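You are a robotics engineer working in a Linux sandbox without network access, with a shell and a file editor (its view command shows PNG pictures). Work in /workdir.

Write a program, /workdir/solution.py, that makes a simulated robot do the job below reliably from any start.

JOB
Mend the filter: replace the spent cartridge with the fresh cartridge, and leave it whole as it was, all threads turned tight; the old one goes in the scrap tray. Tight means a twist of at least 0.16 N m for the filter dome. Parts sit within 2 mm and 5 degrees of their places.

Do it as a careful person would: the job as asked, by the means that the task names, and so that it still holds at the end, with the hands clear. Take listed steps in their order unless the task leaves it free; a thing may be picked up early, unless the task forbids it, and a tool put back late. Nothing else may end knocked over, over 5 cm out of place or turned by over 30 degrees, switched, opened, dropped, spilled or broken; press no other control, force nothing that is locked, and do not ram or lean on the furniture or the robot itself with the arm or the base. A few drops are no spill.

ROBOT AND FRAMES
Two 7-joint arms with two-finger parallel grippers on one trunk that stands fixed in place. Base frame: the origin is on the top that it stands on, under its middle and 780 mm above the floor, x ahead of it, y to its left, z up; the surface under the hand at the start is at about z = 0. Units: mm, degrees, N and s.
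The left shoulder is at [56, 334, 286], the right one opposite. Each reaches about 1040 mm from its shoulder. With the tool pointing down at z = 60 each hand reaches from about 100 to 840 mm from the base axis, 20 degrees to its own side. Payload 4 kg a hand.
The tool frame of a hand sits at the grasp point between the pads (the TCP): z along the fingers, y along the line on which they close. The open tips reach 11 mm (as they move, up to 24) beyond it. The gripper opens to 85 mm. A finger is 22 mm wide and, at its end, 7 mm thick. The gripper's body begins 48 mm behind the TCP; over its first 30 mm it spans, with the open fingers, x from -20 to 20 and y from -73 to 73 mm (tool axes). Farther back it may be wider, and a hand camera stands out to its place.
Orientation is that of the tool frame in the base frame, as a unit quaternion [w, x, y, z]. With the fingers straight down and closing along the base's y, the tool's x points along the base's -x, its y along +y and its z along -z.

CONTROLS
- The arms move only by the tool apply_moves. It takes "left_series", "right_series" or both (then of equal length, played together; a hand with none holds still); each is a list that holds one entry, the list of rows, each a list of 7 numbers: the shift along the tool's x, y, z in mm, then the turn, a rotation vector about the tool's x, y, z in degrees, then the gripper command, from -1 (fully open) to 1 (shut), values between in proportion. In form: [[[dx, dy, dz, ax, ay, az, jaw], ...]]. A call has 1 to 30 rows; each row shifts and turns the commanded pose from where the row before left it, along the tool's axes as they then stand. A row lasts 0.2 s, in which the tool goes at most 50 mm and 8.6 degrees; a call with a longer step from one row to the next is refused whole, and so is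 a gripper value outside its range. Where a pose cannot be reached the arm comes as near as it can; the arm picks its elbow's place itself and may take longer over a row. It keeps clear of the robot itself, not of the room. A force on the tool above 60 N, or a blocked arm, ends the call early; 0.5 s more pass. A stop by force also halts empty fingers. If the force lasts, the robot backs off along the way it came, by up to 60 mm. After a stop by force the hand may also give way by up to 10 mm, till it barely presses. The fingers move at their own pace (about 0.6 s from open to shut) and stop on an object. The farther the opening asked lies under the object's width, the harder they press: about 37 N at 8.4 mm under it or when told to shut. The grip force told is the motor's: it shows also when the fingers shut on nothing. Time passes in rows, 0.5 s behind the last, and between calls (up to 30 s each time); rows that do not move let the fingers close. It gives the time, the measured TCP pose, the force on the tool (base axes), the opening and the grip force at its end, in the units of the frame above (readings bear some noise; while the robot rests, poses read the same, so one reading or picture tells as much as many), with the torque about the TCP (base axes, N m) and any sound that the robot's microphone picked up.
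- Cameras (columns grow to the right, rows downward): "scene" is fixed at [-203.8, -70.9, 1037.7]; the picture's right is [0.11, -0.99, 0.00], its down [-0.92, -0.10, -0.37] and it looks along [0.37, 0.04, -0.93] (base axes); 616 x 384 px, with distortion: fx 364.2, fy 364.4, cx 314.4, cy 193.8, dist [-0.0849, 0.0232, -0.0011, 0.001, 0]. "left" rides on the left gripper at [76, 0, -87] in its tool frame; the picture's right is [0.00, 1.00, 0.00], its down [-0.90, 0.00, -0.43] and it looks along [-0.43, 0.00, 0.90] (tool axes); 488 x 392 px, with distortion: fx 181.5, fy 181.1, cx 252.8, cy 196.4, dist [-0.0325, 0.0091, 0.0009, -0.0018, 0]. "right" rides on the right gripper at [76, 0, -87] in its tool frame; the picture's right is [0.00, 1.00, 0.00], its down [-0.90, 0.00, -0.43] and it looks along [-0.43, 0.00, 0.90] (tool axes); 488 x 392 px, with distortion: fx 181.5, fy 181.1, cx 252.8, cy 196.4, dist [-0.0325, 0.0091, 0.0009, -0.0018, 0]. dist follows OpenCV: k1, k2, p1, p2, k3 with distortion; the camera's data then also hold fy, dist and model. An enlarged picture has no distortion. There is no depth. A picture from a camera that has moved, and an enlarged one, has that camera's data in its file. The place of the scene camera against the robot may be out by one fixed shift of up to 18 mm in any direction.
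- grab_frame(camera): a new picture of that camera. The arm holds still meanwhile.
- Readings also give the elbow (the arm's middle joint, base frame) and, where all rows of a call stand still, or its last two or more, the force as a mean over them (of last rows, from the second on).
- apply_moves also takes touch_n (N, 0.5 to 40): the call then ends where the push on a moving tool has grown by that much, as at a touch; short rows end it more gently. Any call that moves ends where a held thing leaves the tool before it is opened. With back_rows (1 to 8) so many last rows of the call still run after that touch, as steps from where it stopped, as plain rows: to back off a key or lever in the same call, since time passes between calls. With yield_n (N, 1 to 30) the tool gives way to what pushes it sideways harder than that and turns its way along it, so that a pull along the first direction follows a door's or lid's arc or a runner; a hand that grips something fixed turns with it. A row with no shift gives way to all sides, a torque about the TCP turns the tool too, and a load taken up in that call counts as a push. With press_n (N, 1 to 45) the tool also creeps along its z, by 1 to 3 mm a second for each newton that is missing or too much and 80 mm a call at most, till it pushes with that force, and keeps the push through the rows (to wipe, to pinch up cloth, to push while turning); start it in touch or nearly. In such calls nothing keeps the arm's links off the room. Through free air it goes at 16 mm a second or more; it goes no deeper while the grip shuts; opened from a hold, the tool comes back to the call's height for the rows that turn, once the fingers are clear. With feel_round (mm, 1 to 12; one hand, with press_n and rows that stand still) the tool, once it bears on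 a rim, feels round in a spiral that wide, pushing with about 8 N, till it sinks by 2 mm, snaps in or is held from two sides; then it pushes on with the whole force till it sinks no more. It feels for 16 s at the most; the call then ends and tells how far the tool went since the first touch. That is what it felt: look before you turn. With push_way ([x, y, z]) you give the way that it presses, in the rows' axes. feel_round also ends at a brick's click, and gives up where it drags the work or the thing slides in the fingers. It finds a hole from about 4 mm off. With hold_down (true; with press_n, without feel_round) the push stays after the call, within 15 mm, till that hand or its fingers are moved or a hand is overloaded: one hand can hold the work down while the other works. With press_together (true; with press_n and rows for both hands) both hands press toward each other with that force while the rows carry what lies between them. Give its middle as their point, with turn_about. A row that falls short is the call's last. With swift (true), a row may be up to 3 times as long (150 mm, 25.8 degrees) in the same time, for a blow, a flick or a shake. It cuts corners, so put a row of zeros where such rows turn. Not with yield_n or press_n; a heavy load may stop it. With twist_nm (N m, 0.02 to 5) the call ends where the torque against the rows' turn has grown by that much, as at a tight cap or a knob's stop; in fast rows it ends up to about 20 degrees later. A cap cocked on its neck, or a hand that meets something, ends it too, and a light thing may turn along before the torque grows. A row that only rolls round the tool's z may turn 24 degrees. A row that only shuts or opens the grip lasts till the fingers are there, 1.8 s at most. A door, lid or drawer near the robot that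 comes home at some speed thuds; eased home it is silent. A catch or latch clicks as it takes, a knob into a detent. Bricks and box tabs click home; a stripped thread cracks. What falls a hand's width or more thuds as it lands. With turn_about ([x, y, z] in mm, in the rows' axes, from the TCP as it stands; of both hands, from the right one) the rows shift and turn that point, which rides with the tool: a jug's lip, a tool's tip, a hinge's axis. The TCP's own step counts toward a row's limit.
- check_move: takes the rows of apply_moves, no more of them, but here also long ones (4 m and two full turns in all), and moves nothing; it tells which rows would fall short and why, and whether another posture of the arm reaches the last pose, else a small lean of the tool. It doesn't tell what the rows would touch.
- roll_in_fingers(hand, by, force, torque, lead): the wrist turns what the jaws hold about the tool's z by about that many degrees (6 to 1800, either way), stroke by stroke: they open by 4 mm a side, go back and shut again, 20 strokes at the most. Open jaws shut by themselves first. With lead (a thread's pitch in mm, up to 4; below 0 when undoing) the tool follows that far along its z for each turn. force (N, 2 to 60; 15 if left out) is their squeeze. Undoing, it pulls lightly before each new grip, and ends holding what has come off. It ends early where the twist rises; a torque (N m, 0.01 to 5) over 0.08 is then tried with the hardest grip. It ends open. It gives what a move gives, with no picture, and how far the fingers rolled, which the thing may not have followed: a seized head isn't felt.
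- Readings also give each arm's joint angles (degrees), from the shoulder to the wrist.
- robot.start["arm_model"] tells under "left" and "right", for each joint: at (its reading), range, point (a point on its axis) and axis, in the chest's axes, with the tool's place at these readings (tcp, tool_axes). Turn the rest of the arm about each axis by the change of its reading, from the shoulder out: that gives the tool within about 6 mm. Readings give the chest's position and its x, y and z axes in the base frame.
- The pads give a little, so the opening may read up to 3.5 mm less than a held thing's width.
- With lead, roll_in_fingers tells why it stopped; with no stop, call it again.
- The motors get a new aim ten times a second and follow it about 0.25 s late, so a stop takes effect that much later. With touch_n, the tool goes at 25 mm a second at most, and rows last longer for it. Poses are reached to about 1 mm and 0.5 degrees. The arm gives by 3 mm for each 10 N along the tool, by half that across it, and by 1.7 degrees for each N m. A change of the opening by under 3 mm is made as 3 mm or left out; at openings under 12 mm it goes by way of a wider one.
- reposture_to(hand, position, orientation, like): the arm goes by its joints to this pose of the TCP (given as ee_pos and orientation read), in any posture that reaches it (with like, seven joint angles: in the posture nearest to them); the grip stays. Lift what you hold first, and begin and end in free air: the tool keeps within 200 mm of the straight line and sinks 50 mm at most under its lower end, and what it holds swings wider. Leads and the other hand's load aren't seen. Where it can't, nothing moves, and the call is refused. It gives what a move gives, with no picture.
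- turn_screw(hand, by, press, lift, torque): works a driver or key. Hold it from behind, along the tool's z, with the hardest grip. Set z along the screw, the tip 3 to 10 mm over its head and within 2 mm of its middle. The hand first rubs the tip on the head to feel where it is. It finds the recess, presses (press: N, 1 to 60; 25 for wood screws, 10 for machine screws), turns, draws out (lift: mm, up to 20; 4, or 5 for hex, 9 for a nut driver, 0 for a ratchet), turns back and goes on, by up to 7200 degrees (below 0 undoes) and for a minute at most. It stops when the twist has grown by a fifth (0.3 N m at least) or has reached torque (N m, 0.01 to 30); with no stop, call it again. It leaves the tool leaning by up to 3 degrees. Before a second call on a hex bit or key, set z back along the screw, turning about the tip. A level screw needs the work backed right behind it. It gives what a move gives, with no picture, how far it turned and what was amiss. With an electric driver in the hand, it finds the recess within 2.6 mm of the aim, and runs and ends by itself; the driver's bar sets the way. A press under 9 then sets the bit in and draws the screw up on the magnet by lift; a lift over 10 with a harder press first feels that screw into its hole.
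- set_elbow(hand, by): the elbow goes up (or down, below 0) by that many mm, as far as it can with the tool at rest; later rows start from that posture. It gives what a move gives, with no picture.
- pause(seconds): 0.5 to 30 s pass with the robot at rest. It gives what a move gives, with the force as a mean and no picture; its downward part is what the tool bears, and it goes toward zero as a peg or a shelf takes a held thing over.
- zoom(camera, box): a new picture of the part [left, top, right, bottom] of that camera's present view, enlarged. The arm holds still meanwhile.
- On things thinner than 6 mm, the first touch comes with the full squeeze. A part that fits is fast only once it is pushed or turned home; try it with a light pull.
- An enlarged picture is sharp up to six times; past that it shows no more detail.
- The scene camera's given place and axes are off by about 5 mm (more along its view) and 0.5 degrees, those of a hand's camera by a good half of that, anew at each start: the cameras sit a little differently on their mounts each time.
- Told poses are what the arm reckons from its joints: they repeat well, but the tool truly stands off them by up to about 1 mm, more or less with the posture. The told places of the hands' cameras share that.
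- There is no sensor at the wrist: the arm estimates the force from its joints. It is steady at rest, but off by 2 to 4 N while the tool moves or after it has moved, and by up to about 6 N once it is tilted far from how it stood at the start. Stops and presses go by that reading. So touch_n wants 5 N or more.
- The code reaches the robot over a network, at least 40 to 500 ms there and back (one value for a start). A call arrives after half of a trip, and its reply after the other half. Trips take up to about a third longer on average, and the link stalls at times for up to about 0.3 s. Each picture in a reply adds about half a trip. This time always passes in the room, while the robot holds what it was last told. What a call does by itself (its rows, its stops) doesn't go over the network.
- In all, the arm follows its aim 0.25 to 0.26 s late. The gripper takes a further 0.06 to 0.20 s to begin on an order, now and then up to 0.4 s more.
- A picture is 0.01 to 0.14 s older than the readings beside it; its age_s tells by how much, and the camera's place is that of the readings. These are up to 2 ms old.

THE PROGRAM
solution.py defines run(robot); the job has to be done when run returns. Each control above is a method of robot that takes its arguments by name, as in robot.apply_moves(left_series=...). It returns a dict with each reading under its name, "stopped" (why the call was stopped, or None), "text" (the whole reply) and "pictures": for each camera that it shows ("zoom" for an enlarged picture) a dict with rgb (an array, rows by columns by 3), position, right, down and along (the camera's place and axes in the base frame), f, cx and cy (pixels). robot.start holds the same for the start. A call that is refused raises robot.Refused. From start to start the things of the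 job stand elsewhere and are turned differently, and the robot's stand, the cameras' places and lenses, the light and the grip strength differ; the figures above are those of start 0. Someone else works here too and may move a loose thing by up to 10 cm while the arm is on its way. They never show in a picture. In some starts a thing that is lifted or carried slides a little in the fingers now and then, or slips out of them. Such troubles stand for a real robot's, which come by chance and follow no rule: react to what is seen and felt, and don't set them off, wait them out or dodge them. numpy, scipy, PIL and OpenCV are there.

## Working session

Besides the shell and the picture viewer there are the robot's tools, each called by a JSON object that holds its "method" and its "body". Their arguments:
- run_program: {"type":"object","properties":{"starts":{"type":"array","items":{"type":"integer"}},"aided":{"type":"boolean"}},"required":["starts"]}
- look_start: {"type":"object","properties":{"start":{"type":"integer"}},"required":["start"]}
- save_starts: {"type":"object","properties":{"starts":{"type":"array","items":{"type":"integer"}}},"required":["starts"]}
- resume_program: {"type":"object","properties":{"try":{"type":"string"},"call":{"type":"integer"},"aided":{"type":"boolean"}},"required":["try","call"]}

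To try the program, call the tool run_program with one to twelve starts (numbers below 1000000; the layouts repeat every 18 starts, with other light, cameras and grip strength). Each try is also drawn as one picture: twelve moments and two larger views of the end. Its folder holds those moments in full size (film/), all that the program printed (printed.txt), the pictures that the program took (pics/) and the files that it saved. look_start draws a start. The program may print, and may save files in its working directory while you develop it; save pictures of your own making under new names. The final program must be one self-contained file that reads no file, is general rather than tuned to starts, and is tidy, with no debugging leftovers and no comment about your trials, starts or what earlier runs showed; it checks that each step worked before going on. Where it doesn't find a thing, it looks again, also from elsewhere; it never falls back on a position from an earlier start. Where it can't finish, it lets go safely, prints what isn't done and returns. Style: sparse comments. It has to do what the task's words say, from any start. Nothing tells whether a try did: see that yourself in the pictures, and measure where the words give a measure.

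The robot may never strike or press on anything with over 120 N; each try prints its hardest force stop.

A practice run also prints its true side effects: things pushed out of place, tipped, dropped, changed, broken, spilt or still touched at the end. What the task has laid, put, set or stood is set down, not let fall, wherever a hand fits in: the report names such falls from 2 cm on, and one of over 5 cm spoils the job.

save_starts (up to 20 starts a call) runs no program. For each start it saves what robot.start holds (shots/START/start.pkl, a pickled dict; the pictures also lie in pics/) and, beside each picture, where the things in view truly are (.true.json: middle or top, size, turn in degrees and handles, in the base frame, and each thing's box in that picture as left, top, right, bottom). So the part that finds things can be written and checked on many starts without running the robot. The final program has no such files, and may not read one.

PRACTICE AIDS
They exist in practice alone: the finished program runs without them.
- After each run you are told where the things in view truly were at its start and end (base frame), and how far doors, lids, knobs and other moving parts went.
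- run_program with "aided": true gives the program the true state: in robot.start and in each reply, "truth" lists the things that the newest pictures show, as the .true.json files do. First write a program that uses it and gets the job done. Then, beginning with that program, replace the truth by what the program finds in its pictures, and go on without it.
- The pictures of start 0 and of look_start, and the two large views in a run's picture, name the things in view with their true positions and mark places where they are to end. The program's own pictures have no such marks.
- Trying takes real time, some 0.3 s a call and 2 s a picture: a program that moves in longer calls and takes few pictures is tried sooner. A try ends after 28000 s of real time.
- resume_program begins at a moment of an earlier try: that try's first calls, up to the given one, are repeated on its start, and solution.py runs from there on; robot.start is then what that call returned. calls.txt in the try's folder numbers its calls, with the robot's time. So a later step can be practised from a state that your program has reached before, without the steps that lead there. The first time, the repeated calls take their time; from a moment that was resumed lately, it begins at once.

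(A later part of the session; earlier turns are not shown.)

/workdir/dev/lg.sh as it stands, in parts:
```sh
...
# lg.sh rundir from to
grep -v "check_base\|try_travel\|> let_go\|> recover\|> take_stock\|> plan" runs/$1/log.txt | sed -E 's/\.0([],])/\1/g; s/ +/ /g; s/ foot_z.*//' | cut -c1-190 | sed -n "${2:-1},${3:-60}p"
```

{"method": "run_program", "body": {"starts": [3,12,8,10,13,15,4,7], "aided": true}}

```text
start 3: the program ran to its end; ended at 1218 s after 1003 calls; force stops 0; side effects: none; picture: runs/039_start3/film.png
truly, at the start (base frame, mm): fresh cartridge middle [30.0, -85.0, 31.0], turned 151.0 degrees; filter dome middle [117.0, -5.0, 79.0], turned -90.0 degrees; filter scrap top [87.0, 200.0, 4.0], turned -90.0 degrees; filter leaflet middle [357.0, -245.0, 115.0], turned -90.0 degrees; rinsing bowl middle [320.0, 220.0, 40.0], turned -90.0 degrees; measuring jug middle [560.0, 220.0, 73.0], turned 78.0 degrees; cleaner plug middle [648.0, -350.0, 150.0], turned -90.0 degrees; funnel middle [555.0, 10.0, 63.0], turned -65.0 degrees; kitchen scale middle [335.0, 15.0, 9.0], turned -86.0 degrees; kitchen scale tare button middle [253.0, -46.0, 19.0], slid to -0.0 (shut 0.0, open 2.0); cleaner cord middle [616.0, -377.0, 36.0]; cleaner lid middle [498.0, -500.0, 124.0], turned to -0.0 degrees (shut 0.0, open 95.0); scrap tray middle [87.0, 200.0, 14.0], turned -90.0 degrees
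truly, at the end (base frame, mm): filter dome middle [117.0, -5.0, 79.0], turned -31.0 degrees; spent cartridge middle [86.0, 183.0, 35.0], turned -32.0 degrees; filter scrap top [87.0, 200.0, 4.0], turned -90.0 degrees; cleaner lid middle [498.0, -500.0, 124.0], turned to -0.0 degrees (shut 0.0, open 95.0); filter base middle [118.0, 6.0, 19.0], turned -92.0 degrees; kitchen scale tare button middle [253.0, -46.0, 19.0], slid to -0.0 (shut 0.0, open 2.0); cleaner plug middle [648.0, -350.0, 150.0], turned -90.0 degrees; bottle cap middle [470.0, -700.0, 143.0], turned -90.0 degrees; cartridge stand middle [97.0, -175.0, 9.0], turned -91.0 degrees; ultrasonic cleaner middle [490.0, -500.0, 61.0], turned -90.0 degrees; kitchen scale middle [335.0, 15.0, 9.0], turned -86.0 degrees; scrap tray middle [87.0, 200.0, 14.0], turned -90.0 degrees; wide tarry glass bowl middle [300.0, -490.0, 27.0], turned -90.0 degrees; monitor plug middle [648.0, -720.0, 150.0], turned -90.0 degrees; bottle of cleaning alcohol middle [470.0, -700.0, 74.0], turned -90.0 degrees; filter leaflet middle [359.0, -246.0, 115.0], turned -91.0 degrees
truly, parts that move: kitchen scale tare button slides from 0 (shut) to 2 (open) mm: -0 at the start, -0 to -0 on the way, -0 at the end; cleaner lid turns from 0 (shut) to 95 (open) degrees: -0 at the start, -0 to -0 on the way, -0 at the end; cleaner power button slides from 0 (shut) to 2 (open) mm: -0 at the start, -0 to -0 on the way, -0 at the end
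556 Setback: the dome slipped out of the fingers (on purpose)
1218 Done: the fresh cartridge is in, the dome is tight, and the spent cartridge is in the tray.

start 12: the program ran to its end; ended at 1087 s after 708 calls; force stops 0; side effects: none; picture: runs/039_start12/film.png
truly, at the start (base frame, mm): fresh cartridge middle [177.0, -117.0, 31.0], turned 130.0 degrees; filter dome middle [117.0, -5.0, 79.0], turned -90.0 degrees; filter scrap top [87.0, 200.0, 4.0], turned -90.0 degrees; measuring jug middle [560.0, 220.0, 73.0], turned 78.0 degrees; filter leaflet middle [357.0, -245.0, 115.0], turned -90.0 degrees; funnel middle [555.0, 10.0, 63.0], turned -65.0 degrees; rinsing bowl middle [320.0, 220.0, 40.0], turned -90.0 degrees; kitchen scale middle [335.0, 15.0, 9.0], turned -86.0 degrees; cleaner plug middle [648.0, -350.0, 150.0], turned -90.0 degrees; kitchen scale tare button middle [253.0, -46.0, 19.0], slid to -0.0 (shut 0.0, open 2.0); cleaner cord middle [616.0, -377.0, 36.0]; cleaner lid middle [498.0, -500.0, 124.0], turned to -0.0 degrees (shut 0.0, open 95.0); filter base middle [117.0, 6.0, 19.0], turned -90.0 degrees; cartridge stand middle [97.0, -175.0, 9.0], turned -90.0 degrees; tarry glass downstem middle [238.0, -404.0, 8.0], turned -97.0 degrees; ultrasonic cleaner middle [490.0, -500.0, 61.0], turned -90.0 degrees
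truly, at the end (base frame, mm): fresh cartridge middle [117.0, -5.0, 53.0], turned 82.0 degrees; brass screen middle [117.0, -5.0, 89.0], turned -99.0 degrees; filter dome middle [185.0, -82.0, 26.0], turned -4.0 degrees; spent cartridge middle [84.0, 182.0, 35.0], turned -63.0 degrees; kitchen scale tare button middle [253.0, -46.0, 19.0], slid to -0.0 (shut 0.0, open 2.0); filter base middle [117.0, 6.0, 19.0], turned -90.0 degrees; kitchen scale middle [335.0, 15.0, 9.0], turned -86.0 degrees; cartridge stand middle [97.0, -175.0, 9.0], turned -90.0 degrees; filter leaflet middle [357.0, -245.0, 115.0], turned -90.0 degrees; cleaner lid middle [498.0, -500.0, 124.0], turned to -0.0 degrees (shut 0.0, open 95.0); scrap tray middle [87.0, 200.0, 14.0], turned -90.0 degrees; rinsing bowl middle [320.0, 220.0, 40.0], turned -90.0 degrees; cleaner plug middle [648.0, -350.0, 150.0], turned -90.0 degrees; bottle cap middle [470.0, -700.0, 143.0], turned -90.0 degrees; cleaner power button middle [402.0, -525.0, 59.0], slid to -0.0 (shut 0.0, open 2.0); ultrasonic cleaner middle [490.0, -500.0, 61.0], turned -90.0 degrees
truly, parts that move: kitchen scale tare button slides from 0 (shut) to 2 (open) mm: -0 at the start, -0 to -0 on the way, -0 at the end; cleaner lid turns from 0 (shut) to 95 (open) degrees: -0 at the start, -0 to -0 on the way, -0 at the end; cleaner power button slides from 0 (shut) to 2 (open) mm: -0 at the start, -0 to -0 on the way, -0 at the end
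593 Setback: the dome slipped out of the fingers (on purpose)
705 Setback: the dome slipped out of the fingers
782 Setback: the dome slipped out of the fingers
1018 Setback: the dome did not go down to its place
1052 Setback: the dome did not go down to its place
1057 Setback: there is no place for the dome
1062 Setback: there is no place for the dome
1067 Setback: there is no place for the dome
1072 Setback: there is no place for the dome
1077 Setback: there is no place for the dome
1087 Not done: the dome is not screwed back on

start 8: the program ran to its end; ended at 1342 s after 978 calls; force stops 0; side effects: none; picture: runs/039_start8/film.png
truly, at the start (base frame, mm): fresh cartridge middle [120.0, -260.0, 31.0], turned 79.0 degrees; filter dome middle [117.0, -5.0, 79.0], turned -90.0 degrees; filter scrap top [87.0, 200.0, 4.0], turned -90.0 degrees; cleaner plug middle [648.0, -350.0, 150.0], turned -90.0 degrees; measuring jug middle [560.0, 220.0, 73.0], turned 78.0 degrees; filter leaflet middle [357.0, -245.0, 115.0], turned -90.0 degrees; rinsing bowl middle [320.0, 220.0, 40.0], turned -90.0 degrees; funnel middle [555.0, 10.0, 63.0], turned -65.0 degrees; cleaner lid middle [498.0, -500.0, 124.0], turned to -0.0 degrees (shut 0.0, open 95.0); kitchen scale middle [335.0, 15.0, 9.0], turned -86.0 degrees; cleaner cord middle [616.0, -377.0, 36.0]; ultrasonic cleaner middle [490.0, -500.0, 61.0], turned -90.0 degrees; kitchen scale tare button middle [253.0, -46.0, 19.0], slid to -0.0 (shut 0.0, open 2.0); cleaner power button middle [402.0, -525.0, 59.0], slid to -0.0 (shut 0.0, open 2.0); wide tarry glass bowl middle [300.0, -490.0, 27.0], turned -90.0 degrees; tarry glass downstem middle [238.0, -404.0, 8.0], turned -97.0 degrees
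truly, at the end (base frame, mm): filter dome middle [118.0, -6.0, 79.0], turned 85.0 degrees; spent cartridge middle [83.0, 184.0, 35.0], turned -63.0 degrees; filter scrap top [87.0, 200.0, 4.0], turned -90.0 degrees; cleaner lid middle [498.0, -500.0, 124.0], turned to -0.0 degrees (shut 0.0, open 95.0); filter base middle [119.0, 5.0, 19.0], turned -93.0 degrees; kitchen scale tare button middle [253.0, -46.0, 19.0], slid to -0.0 (shut 0.0, open 2.0); cleaner plug middle [648.0, -350.0, 150.0], turned -90.0 degrees; bottle cap middle [470.0, -700.0, 143.0], turned -90.0 degrees; cartridge stand middle [97.0, -175.0, 9.0], turned -90.0 degrees; ultrasonic cleaner middle [490.0, -500.0, 61.0], turned -90.0 degrees; kitchen scale middle [335.0, 15.0, 9.0], turned -86.0 degrees; scrap tray middle [87.0, 200.0, 14.0], turned -90.0 degrees; wide tarry glass bowl middle [300.0, -490.0, 27.0], turned -90.0 degrees; monitor plug middle [648.0, -720.0, 150.0], turned -90.0 degrees; bottle of cleaning alcohol middle [470.0, -700.0, 74.0], turned -90.0 degrees; cleaner cord middle [616.0, -377.0, 36.0]
truly, parts that move: cleaner lid turns from 0 (shut) to 95 (open) degrees: -0 at the start, -0 to -0 on the way, -0 at the end; kitchen scale tare button slides from 0 (shut) to 2 (open) mm: -0 at the start, -0 to -0 on the way, -0 at the end; cleaner power button slides from 0 (shut) to 2 (open) mm: -0 at the start, -0 to -0 on the way, -0 at the end
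281 Setback: the dome slipped out of the fingers (on purpose)
1341 Done: the fresh cartridge is in, the dome is tight, and the spent cartridge is in the tray.

start 10: the program ran to its end; ended at 1328 s after 985 calls; force stops 0; side effects: none; picture: runs/039_start10/film.png
truly, at the start (base frame, mm): fresh cartridge middle [5.0, -205.0, 31.0], turned 99.0 degrees; filter dome middle [117.0, -5.0, 79.0], turned -90.0 degrees; filter scrap top [87.0, 200.0, 4.0], turned -90.0 degrees; filter leaflet middle [357.0, -245.0, 115.0], turned -90.0 degrees; measuring jug middle [560.0, 220.0, 73.0], turned 78.0 degrees; cleaner plug middle [648.0, -350.0, 150.0], turned -90.0 degrees; rinsing bowl middle [320.0, 220.0, 40.0], turned -90.0 degrees; cleaner lid middle [498.0, -500.0, 124.0], turned to -0.0 degrees (shut 0.0, open 95.0); funnel middle [555.0, 10.0, 63.0], turned -65.0 degrees; kitchen scale middle [335.0, 15.0, 9.0], turned -86.0 degrees; kitchen scale tare button middle [253.0, -46.0, 19.0], slid to -0.0 (shut 0.0, open 2.0); cleaner cord middle [616.0, -377.0, 36.0]; tarry glass downstem middle [238.0, -404.0, 8.0], turned -97.0 degrees; ultrasonic cleaner middle [490.0, -500.0, 61.0], turned -90.0 degrees; wide tarry glass bowl middle [300.0, -490.0, 27.0], turned -90.0 degrees
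truly, at the end (base frame, mm): filter dome middle [117.0, -5.0, 79.0], turned 54.0 degrees; spent cartridge middle [90.0, 179.0, 35.0], turned -64.0 degrees; filter scrap top [87.0, 200.0, 4.0], turned -90.0 degrees; cleaner lid middle [498.0, -500.0, 124.0], turned to -0.0 degrees (shut 0.0, open 95.0); filter base middle [118.0, 6.0, 19.0], turned -92.0 degrees; kitchen scale tare button middle [253.0, -46.0, 19.0], slid to -0.0 (shut 0.0, open 2.0); cleaner plug middle [648.0, -350.0, 150.0], turned -90.0 degrees; bottle cap middle [470.0, -700.0, 143.0], turned -90.0 degrees; cartridge stand middle [97.0, -175.0, 9.0], turned -90.0 degrees; ultrasonic cleaner middle [490.0, -500.0, 61.0], turned -90.0 degrees; kitchen scale middle [335.0, 15.0, 9.0], turned -86.0 degrees; scrap tray middle [87.0, 200.0, 14.0], turned -90.0 degrees; wide tarry glass bowl middle [300.0, -490.0, 27.0], turned -90.0 degrees; monitor plug middle [648.0, -720.0, 150.0], turned -90.0 degrees; bottle of cleaning alcohol middle [470.0, -700.0, 74.0], turned -90.0 degrees; rinsing bowl middle [320.0, 220.0, 40.0], turned -90.0 degrees
truly, parts that move: cleaner lid turns from 0 (shut) to 95 (open) degrees: -0 at the start, -0 to -0 on the way, -0 at the end; kitchen scale tare button slides from 0 (shut) to 2 (open) mm: -0 at the start, -0 to -0 on the way, -0 at the end; glass cleaner bottle trigger turns from 0 (shut) to 20 (open) degrees: -0 at the start, -0 to -0 on the way, -0 at the end
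641 Setback: the dome slipped out of the fingers (on purpose)
1328 Done: the fresh cartridge is in, the dome is tight, and the spent cartridge is in the tray.

start 13: the program ran to its end; ended at 1173 s after 931 calls; force stops 0; side effects: none; picture: runs/039_start13/film.png
truly, at the start (base frame, mm): fresh cartridge middle [172.0, -173.0, 31.0], turned -135.0 degrees; filter dome middle [117.0, -5.0, 79.0], turned -90.0 degrees; filter scrap top [87.0, 200.0, 4.0], turned -90.0 degrees; measuring jug middle [560.0, 220.0, 73.0], turned 78.0 degrees; rinsing bowl middle [320.0, 220.0, 40.0], turned -90.0 degrees; funnel middle [555.0, 10.0, 63.0], turned -65.0 degrees; filter leaflet middle [357.0, -245.0, 115.0], turned -90.0 degrees; kitchen scale middle [335.0, 15.0, 9.0], turned -86.0 degrees; cleaner plug middle [648.0, -350.0, 150.0], turned -90.0 degrees; kitchen scale tare button middle [253.0, -46.0, 19.0], slid to -0.0 (shut 0.0, open 2.0); cleaner lid middle [498.0, -500.0, 124.0], turned to -0.0 degrees (shut 0.0, open 95.0); cleaner cord middle [616.0, -377.0, 36.0]; scrap tray middle [87.0, 200.0, 14.0], turned -90.0 degrees; filter base middle [117.0, 6.0, 19.0], turned -90.0 degrees
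truly, at the end (base frame, mm): filter dome middle [117.0, -6.0, 79.0], turned 103.0 degrees; spent cartridge middle [86.0, 184.0, 35.0], turned -63.0 degrees; filter scrap top [87.0, 200.0, 4.0], turned -90.0 degrees; cleaner lid middle [498.0, -500.0, 124.0], turned to -0.0 degrees (shut 0.0, open 95.0); filter base middle [117.0, 5.0, 19.0], turned -91.0 degrees; kitchen scale tare button middle [253.0, -46.0, 19.0], slid to -0.0 (shut 0.0, open 2.0); cleaner plug middle [648.0, -350.0, 150.0], turned -90.0 degrees; bottle cap middle [470.0, -700.0, 143.0], turned -90.0 degrees; cleaner power button middle [402.0, -525.0, 59.0], slid to -0.0 (shut 0.0, open 2.0); cartridge stand middle [97.0, -175.0, 9.0], turned -90.0 degrees; ultrasonic cleaner middle [490.0, -500.0, 61.0], turned -90.0 degrees; kitchen scale middle [335.0, 15.0, 9.0], turned -86.0 degrees; scrap tray middle [87.0, 200.0, 14.0], turned -90.0 degrees; wide tarry glass bowl middle [300.0, -490.0, 27.0], turned -90.0 degrees; monitor plug middle [648.0, -720.0, 150.0], turned -90.0 degrees; bottle of cleaning alcohol middle [470.0, -700.0, 74.0], turned -90.0 degrees
truly, parts that move: kitchen scale tare button slides from 0 (shut) to 2 (open) mm: -0 at the start, -0 to -0 on the way, -0 at the end; cleaner lid turns from 0 (shut) to 95 (open) degrees: -0 at the start, -0 to -0 on the way, -0 at the end; cleaner power button slides from 0 (shut) to 2 (open) mm: -0 at the start, -0 to -0 on the way, -0 at the end
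262 Setback: the dome slipped out of the fingers (on purpose)
1173 Done: the fresh cartridge is in, the dome is tight, and the spent cartridge is in the tray.

start 15: the program ran to its end; ended at 1144 s after 871 calls; force stops 0; side effects: none; picture: runs/039_start15/film.png
truly, at the start (base frame, mm): fresh cartridge middle [-4.0, -247.0, 31.0], turned 170.0 degrees; filter dome middle [117.0, -5.0, 79.0], turned -90.0 degrees; filter scrap top [87.0, 200.0, 4.0], turned -90.0 degrees; cleaner plug middle [648.0, -350.0, 150.0], turned -90.0 degrees; filter leaflet middle [357.0, -245.0, 115.0], turned -90.0 degrees; cleaner lid middle [498.0, -500.0, 124.0], turned to -0.0 degrees (shut 0.0, open 95.0); cleaner cord middle [616.0, -377.0, 36.0]; rinsing bowl middle [320.0, 220.0, 40.0], turned -90.0 degrees; kitchen scale middle [335.0, 15.0, 9.0], turned -86.0 degrees; measuring jug middle [560.0, 220.0, 73.0], turned 78.0 degrees; ultrasonic cleaner middle [490.0, -500.0, 61.0], turned -90.0 degrees; cleaner power button middle [402.0, -525.0, 59.0], slid to -0.0 (shut 0.0, open 2.0); funnel middle [555.0, 10.0, 63.0], turned -65.0 degrees; kitchen scale tare button middle [253.0, -46.0, 19.0], slid to -0.0 (shut 0.0, open 2.0); wide tarry glass bowl middle [300.0, -490.0, 27.0], turned -90.0 degrees; tarry glass downstem middle [238.0, -404.0, 8.0], turned -97.0 degrees
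truly, at the end (base frame, mm): fresh cartridge middle [117.0, -4.0, 53.0], turned -136.0 degrees; brass screen middle [118.0, -4.0, 89.0], turned -88.0 degrees; filter dome middle [117.0, -4.0, 79.0], turned 90.0 degrees; spent cartridge middle [82.0, 182.0, 35.0], turned -65.0 degrees; filter scrap top [87.0, 200.0, 4.0], turned -90.0 degrees; filter base middle [117.0, 7.0, 19.0], turned -92.0 degrees; kitchen scale tare button middle [253.0, -46.0, 19.0], slid to -0.0 (shut 0.0, open 2.0); cartridge stand middle [97.0, -175.0, 9.0], turned -90.0 degrees; kitchen scale middle [335.0, 15.0, 9.0], turned -86.0 degrees; scrap tray middle [87.0, 200.0, 14.0], turned -90.0 degrees; rinsing bowl middle [320.0, 220.0, 40.0], turned -90.0 degrees; filter leaflet middle [357.0, -245.0, 115.0], turned -90.0 degrees; measuring jug middle [560.0, 220.0, 73.0], turned 78.0 degrees
truly, parts that move: cleaner lid turns from 0 (shut) to 95 (open) degrees: -0 at the start, -0 to -0 on the way, -0 at the end; cleaner power button slides from 0 (shut) to 2 (open) mm: -0 at the start, -0 to -0 on the way, -0 at the end; kitchen scale tare button slides from 0 (shut) to 2 (open) mm: -0 at the start, -0 to -0 on the way, -0 at the end; glass cleaner bottle trigger turns from 0 (shut) to 20 (open) degrees: -0 at the start, -0 to -0 on the way, -0 at the end
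456 Setback: the fresh cartridge slipped out of the fingers (on purpose)
535 Setback: the fresh cartridge slipped out of the fingers
1143 Done: the fresh cartridge is in, the dome is tight, and the spent cartridge is in the tray.

start 4: the program ran to its end; ended at 956 s after 853 calls; force stops 0; side effects: none; picture: runs/039_start4/film.png
truly, at the start (base frame, mm): fresh cartridge middle [167.0, -206.0, 31.0], turned 134.0 degrees; filter dome middle [117.0, -5.0, 79.0], turned -90.0 degrees; filter scrap top [87.0, 200.0, 4.0], turned -90.0 degrees; cleaner plug middle [648.0, -350.0, 150.0], turned -90.0 degrees; filter leaflet middle [357.0, -245.0, 115.0], turned -90.0 degrees; measuring jug middle [560.0, 220.0, 73.0], turned 78.0 degrees; rinsing bowl middle [320.0, 220.0, 40.0], turned -90.0 degrees; cleaner cord middle [616.0, -377.0, 36.0]; cleaner lid middle [498.0, -500.0, 124.0], turned to -0.0 degrees (shut 0.0, open 95.0); ultrasonic cleaner middle [490.0, -500.0, 61.0], turned -90.0 degrees; funnel middle [555.0, 10.0, 63.0], turned -65.0 degrees; kitchen scale middle [335.0, 15.0, 9.0], turned -86.0 degrees; cleaner power button middle [402.0, -525.0, 59.0], slid to -0.0 (shut 0.0, open 2.0); kitchen scale tare button middle [253.0, -46.0, 19.0], slid to -0.0 (shut 0.0, open 2.0); tarry glass downstem middle [238.0, -404.0, 8.0], turned -97.0 degrees; wide tarry glass bowl middle [300.0, -490.0, 27.0], turned -90.0 degrees
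truly, at the end (base frame, mm): fresh cartridge middle [167.0, -206.0, 31.0], turned 134.0 degrees; brass screen middle [178.0, 45.0, 12.0], turned -77.0 degrees; filter dome middle [186.0, -85.0, 59.0], turned 57.0 degrees; spent cartridge middle [64.0, 9.0, 16.0], turned -170.0 degrees; filter scrap top [87.0, 200.0, 4.0], turned -90.0 degrees; cartridge stand middle [97.0, -175.0, 9.0], turned -90.0 degrees; filter base middle [117.0, 6.0, 19.0], turned -90.0 degrees; kitchen scale tare button middle [253.0, -46.0, 19.0], slid to -0.0 (shut 0.0, open 2.0); filter leaflet middle [357.0, -245.0, 115.0], turned -90.0 degrees; kitchen scale middle [335.0, 15.0, 9.0], turned -86.0 degrees; tarry glass downstem middle [238.0, -404.0, 8.0], turned -97.0 degrees; scrap tray middle [87.0, 200.0, 14.0], turned -90.0 degrees; measuring jug middle [560.0, 220.0, 73.0], turned 78.0 degrees; rinsing bowl middle [320.0, 220.0, 40.0], turned -90.0 degrees
truly, parts that move: cleaner lid turns from 0 (shut) to 95 (open) degrees: -0 at the start, -0 to -0 on the way, -0 at the end; cleaner power button slides from 0 (shut) to 2 (open) mm: -0 at the start, -0 to -0 on the way, -0 at the end; kitchen scale tare button slides from 0 (shut) to 2 (open) mm: -0 at the start, -0 to -0 on the way, -0 at the end
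353 Setback: the spent cartridge slipped out of the fingers (on purpose)
376 Setback: neither hand could take the spent cartridge where it was
399 Setback: neither hand could take the spent cartridge where it was
484 Setback: the spent cartridge is not where it was seen
568 Setback: the spent cartridge is not where it was seen
655 Setback: the spent cartridge is not where it was seen
732 Setback: neither hand could take the spent cartridge where it was
817 Setback: the spent cartridge is not where it was seen
952 Setback: the spent cartridge is not where it was seen
956 Not done: the spent cartridge is not in the tray; the fresh cartridge is not in the filter; the brass screen is not on t

start 7: the program ran to its end; ended at 2453 s after 2034 calls; force stops 0; side effects: none; picture: runs/039_start7/film.png
truly, at the start (base frame, mm): fresh cartridge middle [168.0, -108.0, 31.0], turned 67.0 degrees; filter dome middle [117.0, -5.0, 79.0], turned -90.0 degrees; filter scrap top [87.0, 200.0, 4.0], turned -90.0 degrees; measuring jug middle [560.0, 220.0, 73.0], turned 78.0 degrees; rinsing bowl middle [320.0, 220.0, 40.0], turned -90.0 degrees; filter leaflet middle [357.0, -245.0, 115.0], turned -90.0 degrees; funnel middle [555.0, 10.0, 63.0], turned -65.0 degrees; kitchen scale middle [335.0, 15.0, 9.0], turned -86.0 degrees; cleaner plug middle [648.0, -350.0, 150.0], turned -90.0 degrees; kitchen scale tare button middle [253.0, -46.0, 19.0], slid to -0.0 (shut 0.0, open 2.0); cleaner lid middle [498.0, -500.0, 124.0], turned to -0.0 degrees (shut 0.0, open 95.0); cleaner cord middle [616.0, -377.0, 36.0]; scrap tray middle [87.0, 200.0, 14.0], turned -90.0 degrees; filter base middle [117.0, 6.0, 19.0], turned -90.0 degrees
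truly, at the end (base frame, mm): fresh cartridge middle [118.0, -5.0, 53.0], turned 89.0 degrees; brass screen middle [35.0, 46.0, 12.0], turned -153.0 degrees; filter dome middle [176.0, 85.0, 59.0], turned 83.0 degrees; spent cartridge middle [64.0, 204.0, 35.0], turned -57.0 degrees; filter scrap top [87.0, 200.0, 4.0], turned -90.0 degrees; cleaner lid middle [498.0, -500.0, 124.0], turned to -0.0 degrees (shut 0.0, open 95.0); rinsing bowl middle [320.0, 220.0, 40.0], turned -90.0 degrees; cleaner plug middle [648.0, -350.0, 150.0], turned -90.0 degrees; bottle cap middle [470.0, -700.0, 143.0], turned -90.0 degrees; ultrasonic cleaner middle [490.0, -500.0, 61.0], turned -90.0 degrees; measuring jug middle [560.0, 220.0, 73.0], turned 78.0 degrees; kitchen scale middle [335.0, 15.0, 9.0], turned -86.0 degrees; wide tarry glass bowl middle [300.0, -490.0, 27.0], turned -90.0 degrees; monitor plug middle [648.0, -720.0, 150.0], turned -90.0 degrees; scrap tray middle [87.0, 200.0, 14.0], turned -90.0 degrees; bottle of cleaning alcohol middle [470.0, -700.0, 74.0], turned -90.0 degrees
truly, parts that move: kitchen scale tare button slides from 0 (shut) to 2 (open) mm: -0 at the start, -0 to -0 on the way, -0 at the end; cleaner lid turns from 0 (shut) to 95 (open) degrees: -0 at the start, -0 to -0 on the way, -0 at the end
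289 Setback: the brass screen slipped out of the fingers (on purpose)
406 Setback: the spent cartridge is not standing where it was put
476 Setback: neither hand could take the brass screen where it was
661 Setback: the brass screen is not where it was seen
949 Setback: the brass screen is not where it was seen
1200 Setback: the brass screen is not to be seen
1452 Setback: the brass screen is not to be seen
1698 Setback: the brass screen is not to be seen
1772 Setback: neither hand could take the brass screen where it was
1942 Setback: the brass screen is not where it was seen
2205 Setback: the brass screen is not to be seen
2450 Setback: the brass screen is not to be seen
2453 Not done: the brass screen is not on the fresh cartridge; the dome is not screwed back on
```

```bash
cd /workdir && f(){ sed -E 's/\.0([],])/\1/g; s/ +/ /g; s/ foot_z.*//' | cut -c1-200; }; s=12; n=$(grep -n DROPPED runs/039_start$s/log.txt | cut -d: -f1); sed -n "$n,\$p" runs/039_start$s/log.txt | grep -v "check_base\|> let_go\|> recover\|> take_stock\|> plan\|sight brass\|sight dome \[11" | f | head -90
```

```text
 593 DROPPED dome [87, -23.4, 133.8]
 593 PRINT Setback: the dome slipped out of the fingers (on purpose)
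 598 - try_travel [117, -4.4, 195, 0, 0, 10.4] = True j [40, 17, -48, 115, 15, 53, -86]
 604 > search dome
 608 - try_travel [130, 0, 300, 0, 0, 0] = True j [35, 9, -48, 101, 7, 72, -85]
 612 - sight dome [192.1, 25.2, 0] [0, 0, 1] = (-0.05, [139.8, 26.3, 26.3], [0.97, 0.01, 0.22]) TRUE mid [196, 40, 26] tilt 92
 616 - sight dome [139.8, 26.3, 26.3] [0.97, 0.01, 0.22] = (-0.05, [134.5, 25.4, 46], [1, 0.03, -0.03]) TRUE mid [196, 40, 26] tilt 92
 618 - sight dome [208.5, 8.8, 0] [0, 0, 1] = (-0.07, [151.6, 6.1, 47.7], [0.96, -0, -0.28]) TRUE mid [196, 40, 26] tilt 92
 622 - sight dome [151.6, 6.1, 47.7] [0.96, -0, -0.28] = (-0.08, [151.6, 5.8, 47.7], [0.96, -0, -0.28]) TRUE mid [196, 40, 26] tilt 92
 625 - sight dome [201.3, -23.6, 0] [0, 0, 1] = (-0.08, [138.1, -29.8, 46], [1, 0.01, -0.03]) TRUE mid [196, 40, 26] tilt 92
 629 - sight dome [138.1, -29.8, 46] [1, 0.01, -0.03] = (-0.08, [138.2, -30.4, 46], [1, 0.02, -0.03]) TRUE mid [196, 40, 26] tilt 92
 651 - sight dome [195.6, -18.5, 28] [0, 1, -0.03] = (0.09, [200.4, -19.2, 28], [-0.05, 1, -0.03]) TRUE mid [196, 40, 26] tilt 92
 656 - sight dome [200.4, -19.2, 28] [-0.05, 1, -0.03] = (0.20, [199.3, -19.3, 28], [-0.05, 1, -0.03]) TRUE mid [196, 40, 26] tilt 92
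 658 - sight dome [237, 4.8, 28] [-1, 0, -0.03] = (-0.01, [235.6, 7.8, 28], [-1, -0.06, -0.03]) TRUE mid [196, 40, 26] tilt 92
 662 - sight dome [235.6, 7.8, 28] [-1, -0.06, -0.03] = (0.00, [235.6, 7.9, 28], [-1, -0.06, -0.03]) TRUE mid [196, 40, 26] tilt 92
 665 - sight dome [237, 32.9, 28] [-1, 0, -0.03] = (-0.06, [240.3, 28.3, 28], [-1, -0.03, -0.03]) TRUE mid [196, 40, 26] tilt 92
 670 - sight dome [240.3, 28.3, 28] [-1, -0.03, -0.03] = (-0.06, [239.3, 33.1, 46], [-1, -0.03, -0.03]) TRUE mid [196, 40, 26] tilt 92
 670 > take dome seat
 670 < plan = (clear, [195.3, 54.5, 40.4, 0, 0, 93.1], load(slant 92 foot [-74. -0. 12.4])) 
 689 - try_travel [195.3, 54.5, 110, 0, 0, 93.1] = True j [35, 41, -54, 108, 42, 52, -17]
 691 - sight dome [199.3, -19.3, 28] [-0.05, 1, -0.03] False = (0.16, [198.2, -18.5, 28], [-0.05, 1, -0.03]) TRUE mid [196, 40, 26] tilt 92
 698 - feel [194.5, 55.4, 40.4, 0, 0, 92.9] 10 5 = False [194.2, 55.3, 40.2, -0.1, 0.1, 93.1] F [-2.4, -1.7, -0.1]
 704 < take = clear 
 704 > put clear
 704 stopped: stopped in row 5 (right hand): the held thing left the tool; the commanded pose is now the measured one
 705 PRINT Setback: the dome slipped out of the fingers
 712 - try_travel [116.9, -4.6, 195, 0, 0, 79.5] = True j [31, 22, -63, 115, 24, 56, -27]
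 719 > search dome
 724 - try_travel [130, 0, 300, 0, 0, 0] = True j [33, 9, -51, 101, 8, 73, -87]
 728 - sight dome [195.5, 26.5, 18] [0, 0, 1] = (0.21, [197.3, -17.5, 28], [-0, 1, -0.03]) TRUE mid [197, 42, 26] tilt 92
 732 - sight dome [208.9, 9.4, 0] [0, 0, 1] = (-0.07, [151.5, 8.6, 47.7], [0.96, -0.02, -0.28]) TRUE mid [197, 42, 26] tilt 92
 736 - sight dome [151.5, 8.6, 47.7] [0.96, -0.02, -0.28] = (-0.07, [151.5, 8.7, 47.7], [0.96, -0.02, -0.28]) TRUE mid [197, 42, 26] tilt 92
 736 > take dome seat
 736 < plan = (clear, [197.2, 56.4, 40.4, 0, 0, 90], load(slant 92 foot [-74. -0. 12.4])) 
 755 - try_travel [197.2, 56.4, 110, 0, 0, 90] = True j [33, 42, -57, 108, 44, 54, -21]
 756 - sight dome [197.3, -17.5, 28] [-0, 1, -0.03] False = (0.15, [195.9, -16.6, 28], [0.01, 1, -0.03]) TRUE mid [197, 42, 26] tilt 92
 768 - feel [196.6, 57.4, 40.4, 0, 0, 89.5] 10 5 = False [196.4, 57.1, 40, 0, 0, 89.2] F [-2, -1.4, 0.1]
 774 < take = clear 
 774 > put clear
 777 - look_in_hand 5 = None load(slant 92 foot [-74. -0. 12.4]) foot [195.3, -16.7, 76] TRUE mid [197, 42, 73] tilt 92
 779 stopped: stopped in row 6 (right hand): the held thing left the tool; the commanded pose is now the measured one
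 782 PRINT Setback: the dome slipped out of the fingers
 789 - try_travel [116.6, -4.7, 195, 0, 0, 79.6] = True j [30, 25, -66, 115, 27, 58, -30]
 796 > search dome
 801 - try_travel [130, 0, 300, 0, 0, 0] = True j [30, 10, -55, 101, 8, 73, -87]
 805 - sight dome [169.4, 0.5, 0] [0, 0, 1] = (-0.07, [216.3, -4.6, 28], [-1, -0.01, -0.03]) TRUE mid [192, 4, 26] tilt 92
 809 - sight dome [216.3, -4.6, 28] [-1, -0.01, -0.03] = (-0.05, [215.1, 0, 46], [-1, -0.05, -0.03]) TRUE mid [192, 4, 26] tilt 92
 812 - sight dome [171.7, -25, 0] [0, 0, 1] = (-0.02, [227.8, -29.5, 28], [-0.99, -0.1, -0.03]) TRUE mid [192, 4, 26] tilt 92
 816 - sight dome [227.8, -29.5, 28] [-0.99, -0.1, -0.03] = (-0.04, [226.6, -28.6, 46], [-1, -0.04, -0.03]) TRUE mid [192, 4, 26] tilt 92
 818 - sight dome [190.9, -18.9, 18] [0, 0, 1] = (-0.06, [138.2, -9.9, 46], [1, -0.03, -0.03]) TRUE mid [192, 4, 26] tilt 92
 822 - sight dome [138.2, -9.9, 46] [1, -0.03, -0.03] = (-0.07, [138.2, -10.3, 46], [1, -0.02, -0.03]) TRUE mid [192, 4, 26] tilt 92
 847 - sight dome [237, 5.6, 28] [-1, 0, -0.03] = (-0.06, [234.4, 6.6, 28], [-1, 0.01, -0.03]) TRUE mid [192, 4, 26] tilt 92
 851 - sight dome [234.4, 6.6, 28] [-1, 0.01, -0.03] = (-0.04, [235.2, 8.2, 28], [-1, -0.03, -0.03]) TRUE mid [192, 4, 26] tilt 92
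 854 - sight dome [215.1, -4, 66] [-1, 0, -0.03] = (-0.04, [216.2, -5.4, 46], [-0.99, -0.11, -0.03]) TRUE mid [192, 4, 26] tilt 92
 858 - sight dome [216.2, -5.4, 46] [-0.99, -0.11, -0.03] = (-0.03, [216.3, -5.5, 46], [-0.99, -0.11, -0.03]) TRUE mid [192, 4, 26] tilt 92
 861 - sight dome [190.5, -53.3, 28] [0, 1, -0.03] = (0.05, [196.3, -54.9, 28], [-0.07, 1, -0.03]) TRUE mid [192, 4, 26] tilt 92
 866 - sight dome [196.3, -54.9, 28] [-0.07, 1, -0.03] = (0.06, [196.3, -54.9, 28], [-0.07, 1, -0.03]) TRUE mid [192, 4, 26] tilt 92
 870 - try_travel [130, -110, 270, 0, 0, 50] = True j [23, -9, -40, 120, -6, 67, -10]
 874 - sight dome [202, -29.2, 0] [0, 0, 1] = (-0.02, [140.3, -23, 26.3], [0.97, 0.06, 0.22]) TRUE mid [192, 4, 26] tilt 92
 878 - sight dome [140.3, -23, 26.3] [0.97, 0.06, 0.22] = (-0.02, [140.2, -22.2, 26.3], [0.97, 0.07, 0.22]) TRUE mid [192, 4, 26] tilt 92
 880 - sight dome [197, -11.1, 0] [0, 0, 1] = (0.21, [196.3, -55.1, 28], [-0.06, 1, -0.03]) TRUE mid [192, 4, 26] tilt 92
 885 - sight dome [185.7, -47.7, 0] [0, 0, 1] = (-0.11, [133.4, -33.7, 46], [0.99, -0.11, -0.03]) TRUE mid [192, 4, 26] tilt 92
 885 > take dome seat
 901 - try_travel [130, 0, 300, 0, 0, 0] = True j [33, 10, -52, 101, 8, 73, -87]
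 909 - swing (450, -470, 380) (-20, 14, 0, 74, 0, 92) = None j [-21, 13, -1, 77, 0, 89, 19] [449.8, -470.3, 379.6, -0.1, 0, 0.2]
 916 - swing (150, 0, 380) (70, 5, 0, 88, 0, 87) = None j [65, 4, -10, 88, 0, 87, -75] [150, -0.5, 379.8, 0, 0, -0.2]
 916 > calibrate
 922 - try_travel [117.4, -4.4, 290, 0, 0, -109.7] = True j [67, 6, -13, 103, 1, 70, 27]
 925 - try_travel [117.4, -4.4, 185, 0, 0, -109.7] = True j [70, 14, -11, 115, 3, 50, 25]
 930 - try_travel [117.4, -4.4, 185, 0, 0, -19.7] = True j [82, 13, 2, 116, -1, 50, -59]
 936 - try_travel [117.4, -4.4, 185, 0, 0, 70.3] = True j [96, 13, 20, 116, -5, 50, -143]
 939 - try_travel [117.4, -4.4, 290, 0, 0, 70.3] = True j [97, 5, 19, 104, -1, 70, -148]
 940 mount left [0.1, -3, 1.1, 0.1, 0.1, 0] 0.92 [117.1, -4.4, 0] -90.0
 940 < plan = (clear, [195.8, -46.1, 42.7, 0, 0, 93.3], load(slant 92 foot [-9. -0. 14.7])) 
 949 - try_travel [195.8, -46.1, 110, 0, 0, 93.3] = True j [86, 28, 22, 112, -16, 42, -147]
 951 - sight dome [196.3, -55.1, 28] [-0.06, 1, -0.03] False = (0.07, [196.6, -51.4, 28], [-0.08, 1, -0.03]) TRUE mid [192, 4, 26] tilt 92
 960 - feel [195.9, -42.4, 42.7, 0, 0, 94.4] 10 5 = False [195.8, -42.5, 42.1, -0, -0.2, 94.5] F [1.2, 1.1, 1.4]
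 966 < take = clear 
 966 > put clear
 969 - look_in_hand 5 = None load(slant 92 foot [-9. -0. 14.7]) foot [196.7, -51.5, 75.5] TRUE mid [193, 5, 73] tilt 92
 986 - try_travel [182.2, -84.7, 90.7, 0, 0, -84.4] [182.2, -84.7, 42.7, 0, 0, -84.4] [182.2, -84.7, 132.7, 0, 0, -84.4] = True j [72, 32, -1, 106, 1, 40, 10]
 987 - look_in_hand = None load(slant 92 foot [-7.1 0.2 37.1]) foot [181.4, -78.4, 53.1] TRUE mid [187, -132, 69] tilt 96
 987 > lower [187.1, -134.4, 0] -84.37 clear
 1000 - feel [182.2, -82.8, 55, 0, 0, -84.4] 6 2.50 = False [182, -82.6, 54.6, -0.2, 0, -84.4] F [0.5, 1.1, 0]
 1001 - look_in_hand = None load(slant 92 foot [-7.1 0.2 39.4]) foot [181.1, -75.6, 15.4] TRUE mid [187, -129, 34] tilt 97
 1015 - feel [182.2, -82.8, 57.4, 0, 0, -84.4] 6 2.50 = False [181.9, -83.1, 56.8, -0.1, 0.1, -84.4] F [1, 0.8, -0.6]
 1016 - look_in_hand = None load(slant 92 foot [-7.1 0.2 39.4]) foot [181, -76.2, 17.6] TRUE mid [186, -130, 36] tilt 97
 1018 PRINT Setback: the dome did not go down to its place
 1018 > put aside
 1022 - look_in_hand 5 = None load(slant 92 foot [-7.1 0.2 39.4]) foot [181.6, -75.9, 75.8] TRUE mid [187, -130, 94] tilt 97
```

```bash
cd /workdir && f(){ sed -E 's/\.0([],])/\1/g; s/ +/ /g; s/ foot_z.*//' | cut -c1-200; }; s=7; n=$(grep -n DROPPED runs/039_start$s/log.txt | cut -d: -f1); sed -n "$n,\$p" runs/039_start$s/log.txt | grep -v "check_base\|> let_go\|> recover\|> take_stock\|> plan" | f | head -30
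```

```text
 289 DROPPED brass [61.9, 78.3, 154]
 289 PRINT Setback: the brass screen slipped out of the fingers (on purpose)
 293 - try_travel [116.9, -4.1, 195, 0, 0, 44.8] = True j [32, 21, -61, 115, 23, 55, -60]
 297 - sight brass [116.9, -3.8, 77] [0, 0, 1] = (-0.39, [121.9, 1.1, 77], [0, 0, 1]) TRUE mid [35, 46, 12] tilt 127
 298 - sight spent [116.9, -3.8, 22] [0, 0, 1] = (0.29, [116.5, -4.3, 22], [0, 0, 1]) TRUE mid [117, -5, 53] tilt 0
 298 > search brass
 302 - try_travel [130, 0, 300, 0, 0, 0] = True j [29, 10, -56, 101, 9, 73, -88]
 306 - sight brass [114.1, -152.9, 37.6] [0.56, 0.56, -0.6] = (-0.08, [113.8, -144.5, 37.6], [0.34, -0.72, -0.6]) TRUE mid [35, 46, 12] tilt 127
 308 - sight brass [113.8, -144.5, 37.6] [0.34, -0.72, -0.6] = (-0.07, [114, -144.6, 37.6], [0.35, -0.72, -0.6]) TRUE mid [35, 46, 12] tilt 127
 309 - sight brass [103.6, -145.7, 37.6] [-0.21, 0.77, -0.6] = (-0.16, [102.3, -146.2, 37.6], [-0.22, 0.77, -0.6]) TRUE mid [35, 46, 12] tilt 127
 311 - sight brass [88.1, -216.7, 19.6] [0.21, 0.77, -0.6] = (-0.48, [81.7, -209.7, 3], [0.08, 0.49, 0.87]) TRUE mid [35, 46, 12] tilt 127
 316 - try_travel [130, -110, 270, 0, 0, 50] = True j [21, -10, -41, 120, -7, 67, -9]
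 320 - sight brass [110.8, -153.7, 37.6] [0.56, 0.56, -0.6] = (-0.11, [110.6, -146.2, 37.6], [0.46, -0.65, -0.6]) TRUE mid [35, 46, 12] tilt 127
 323 - sight brass [93.1, -146.9, 37.6] [0, 0.8, -0.6] = (-0.17, [93.7, -149.8, 37.6], [-0.31, 0.74, -0.6]) TRUE mid [35, 46, 12] tilt 127
 327 - try_travel [130, 110, 270, 0, 0, -50] = True j [59, 24, -31, 86, 12, 73, -142]
 330 - sight brass [110.2, -150.7, 18] [0, 0, 1] = (-0.33, [112, -149.9, 21], [0.49, -0.11, 0.87]) TRUE mid [35, 46, 12] tilt 127
 334 - sight brass [88, -217.6, 19.6] [0, 0.8, -0.6] = (-0.11, [78.9, -215.9, 19.6], [0.32, 0.73, -0.6]) TRUE mid [35, 46, 12] tilt 127
 336 - sight brass [110.7, -164, 19.6] [0.69, 0.4, -0.6] = (-0.33, [112, -149.8, 21], [0.49, -0.11, 0.87]) TRUE mid [35, 46, 12] tilt 127
 338 - sight brass [100.2, -156.4, 37.6] [0.4, 0.69, -0.6] = (-0.38, [111, -150.8, 3], [-0.16, -0.47, 0.87]) TRUE mid [35, 46, 12] tilt 127
 342 - try_travel [170, -60, 250, 0, 0, -70] = True j [42, 2, -25, 115, 1, 62, -138]
 350 - try_travel [170, 60, 250, 0, 0, 70] = True j [39, 23, -49, 96, 19, 68, -23]
 353 - sight brass [98, -163.1, 18] [0, 0, 1] = (-0.06, [98.7, -159.3, 37.6], [-0.09, -0.79, -0.6]) TRUE mid [35, 46, 12] tilt 127
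 355 - sight brass [98.7, -159.3, 37.6] [-0.09, -0.79, -0.6] = (-0.03, [99, -159.2, 37.6], [0.01, -0.8, -0.6]) TRUE mid [35, 46, 12] tilt 127
 358 - sight brass [100.6, -133.1, 37.6] [-0.21, 0.77, -0.6] = (0.02, [94.9, -146, 19.6], [0.01, 0.8, -0.6]) TRUE mid [35, 46, 12] tilt 127
 361 - sight brass [94.9, -146, 19.6] [0.01, 0.8, -0.6] = (0.02, [91.4, -146, 19.6], [0.01, 0.8, -0.6]) TRUE mid [35, 46, 12] tilt 127
 362 - sight brass [97.3, -217.6, 19.6] [-0.21, 0.77, -0.6] = (-0.42, [95.2, -173.9, 21], [-0.23, -0.44, 0.87]) TRUE mid [35, 46, 12] tilt 127
 364 - sight brass [35.7, 55.2, 19.6] [-0.21, -0.77, -0.6] = (0.06, [34.4, 57, 19.6], [0.06, -0.8, -0.6]) TRUE mid [35, 46, 12] tilt 127
 366 - sight brass [34.4, 57, 19.6] [0.06, -0.8, -0.6] = (0.04, [34.5, 57, 19.6], [0.06, -0.8, -0.6]) TRUE mid [35, 46, 12] tilt 127
 366 > take spent tray
 366 < plan = (tray, [116.5, -4.3, 78, 0, 0, 19.6], load(slant 0 foot [ 0. 0. 56.])) 
```

```bash
cd /workdir && ls && ls src && wc -l src/*.py && cat mk.sh
```

```text
__pycache__
dev
e1.py
e2.py
e3.py
e4.py
e5.py
e6.py
e7.py
e8.py
geo.py
kin.py
ld.py
lib.py
m1.png
m2.png
mk.sh
mont.py
old
pics
runs
shots
solution.py
src
src_v1
src_v2
src_v3
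src_v4
src_v5
start0
survey.py
a_head.py
aided.py
b_view.py
c_things.py
d_arm.py
e_bench.py
f_job.py
motion.py
   64 src/a_head.py
  135 src/aided.py
  113 src/b_view.py
  310 src/c_things.py
  209 src/d_arm.py
  248 src/e_bench.py
  536 src/f_job.py
  144 src/motion.py
 1759 total
#!/bin/sh
# ./mk.sh [dev files...]
cd /workdir; cat src/?_*.py "$@" > solution.py; python -m py_compile solution.py
```

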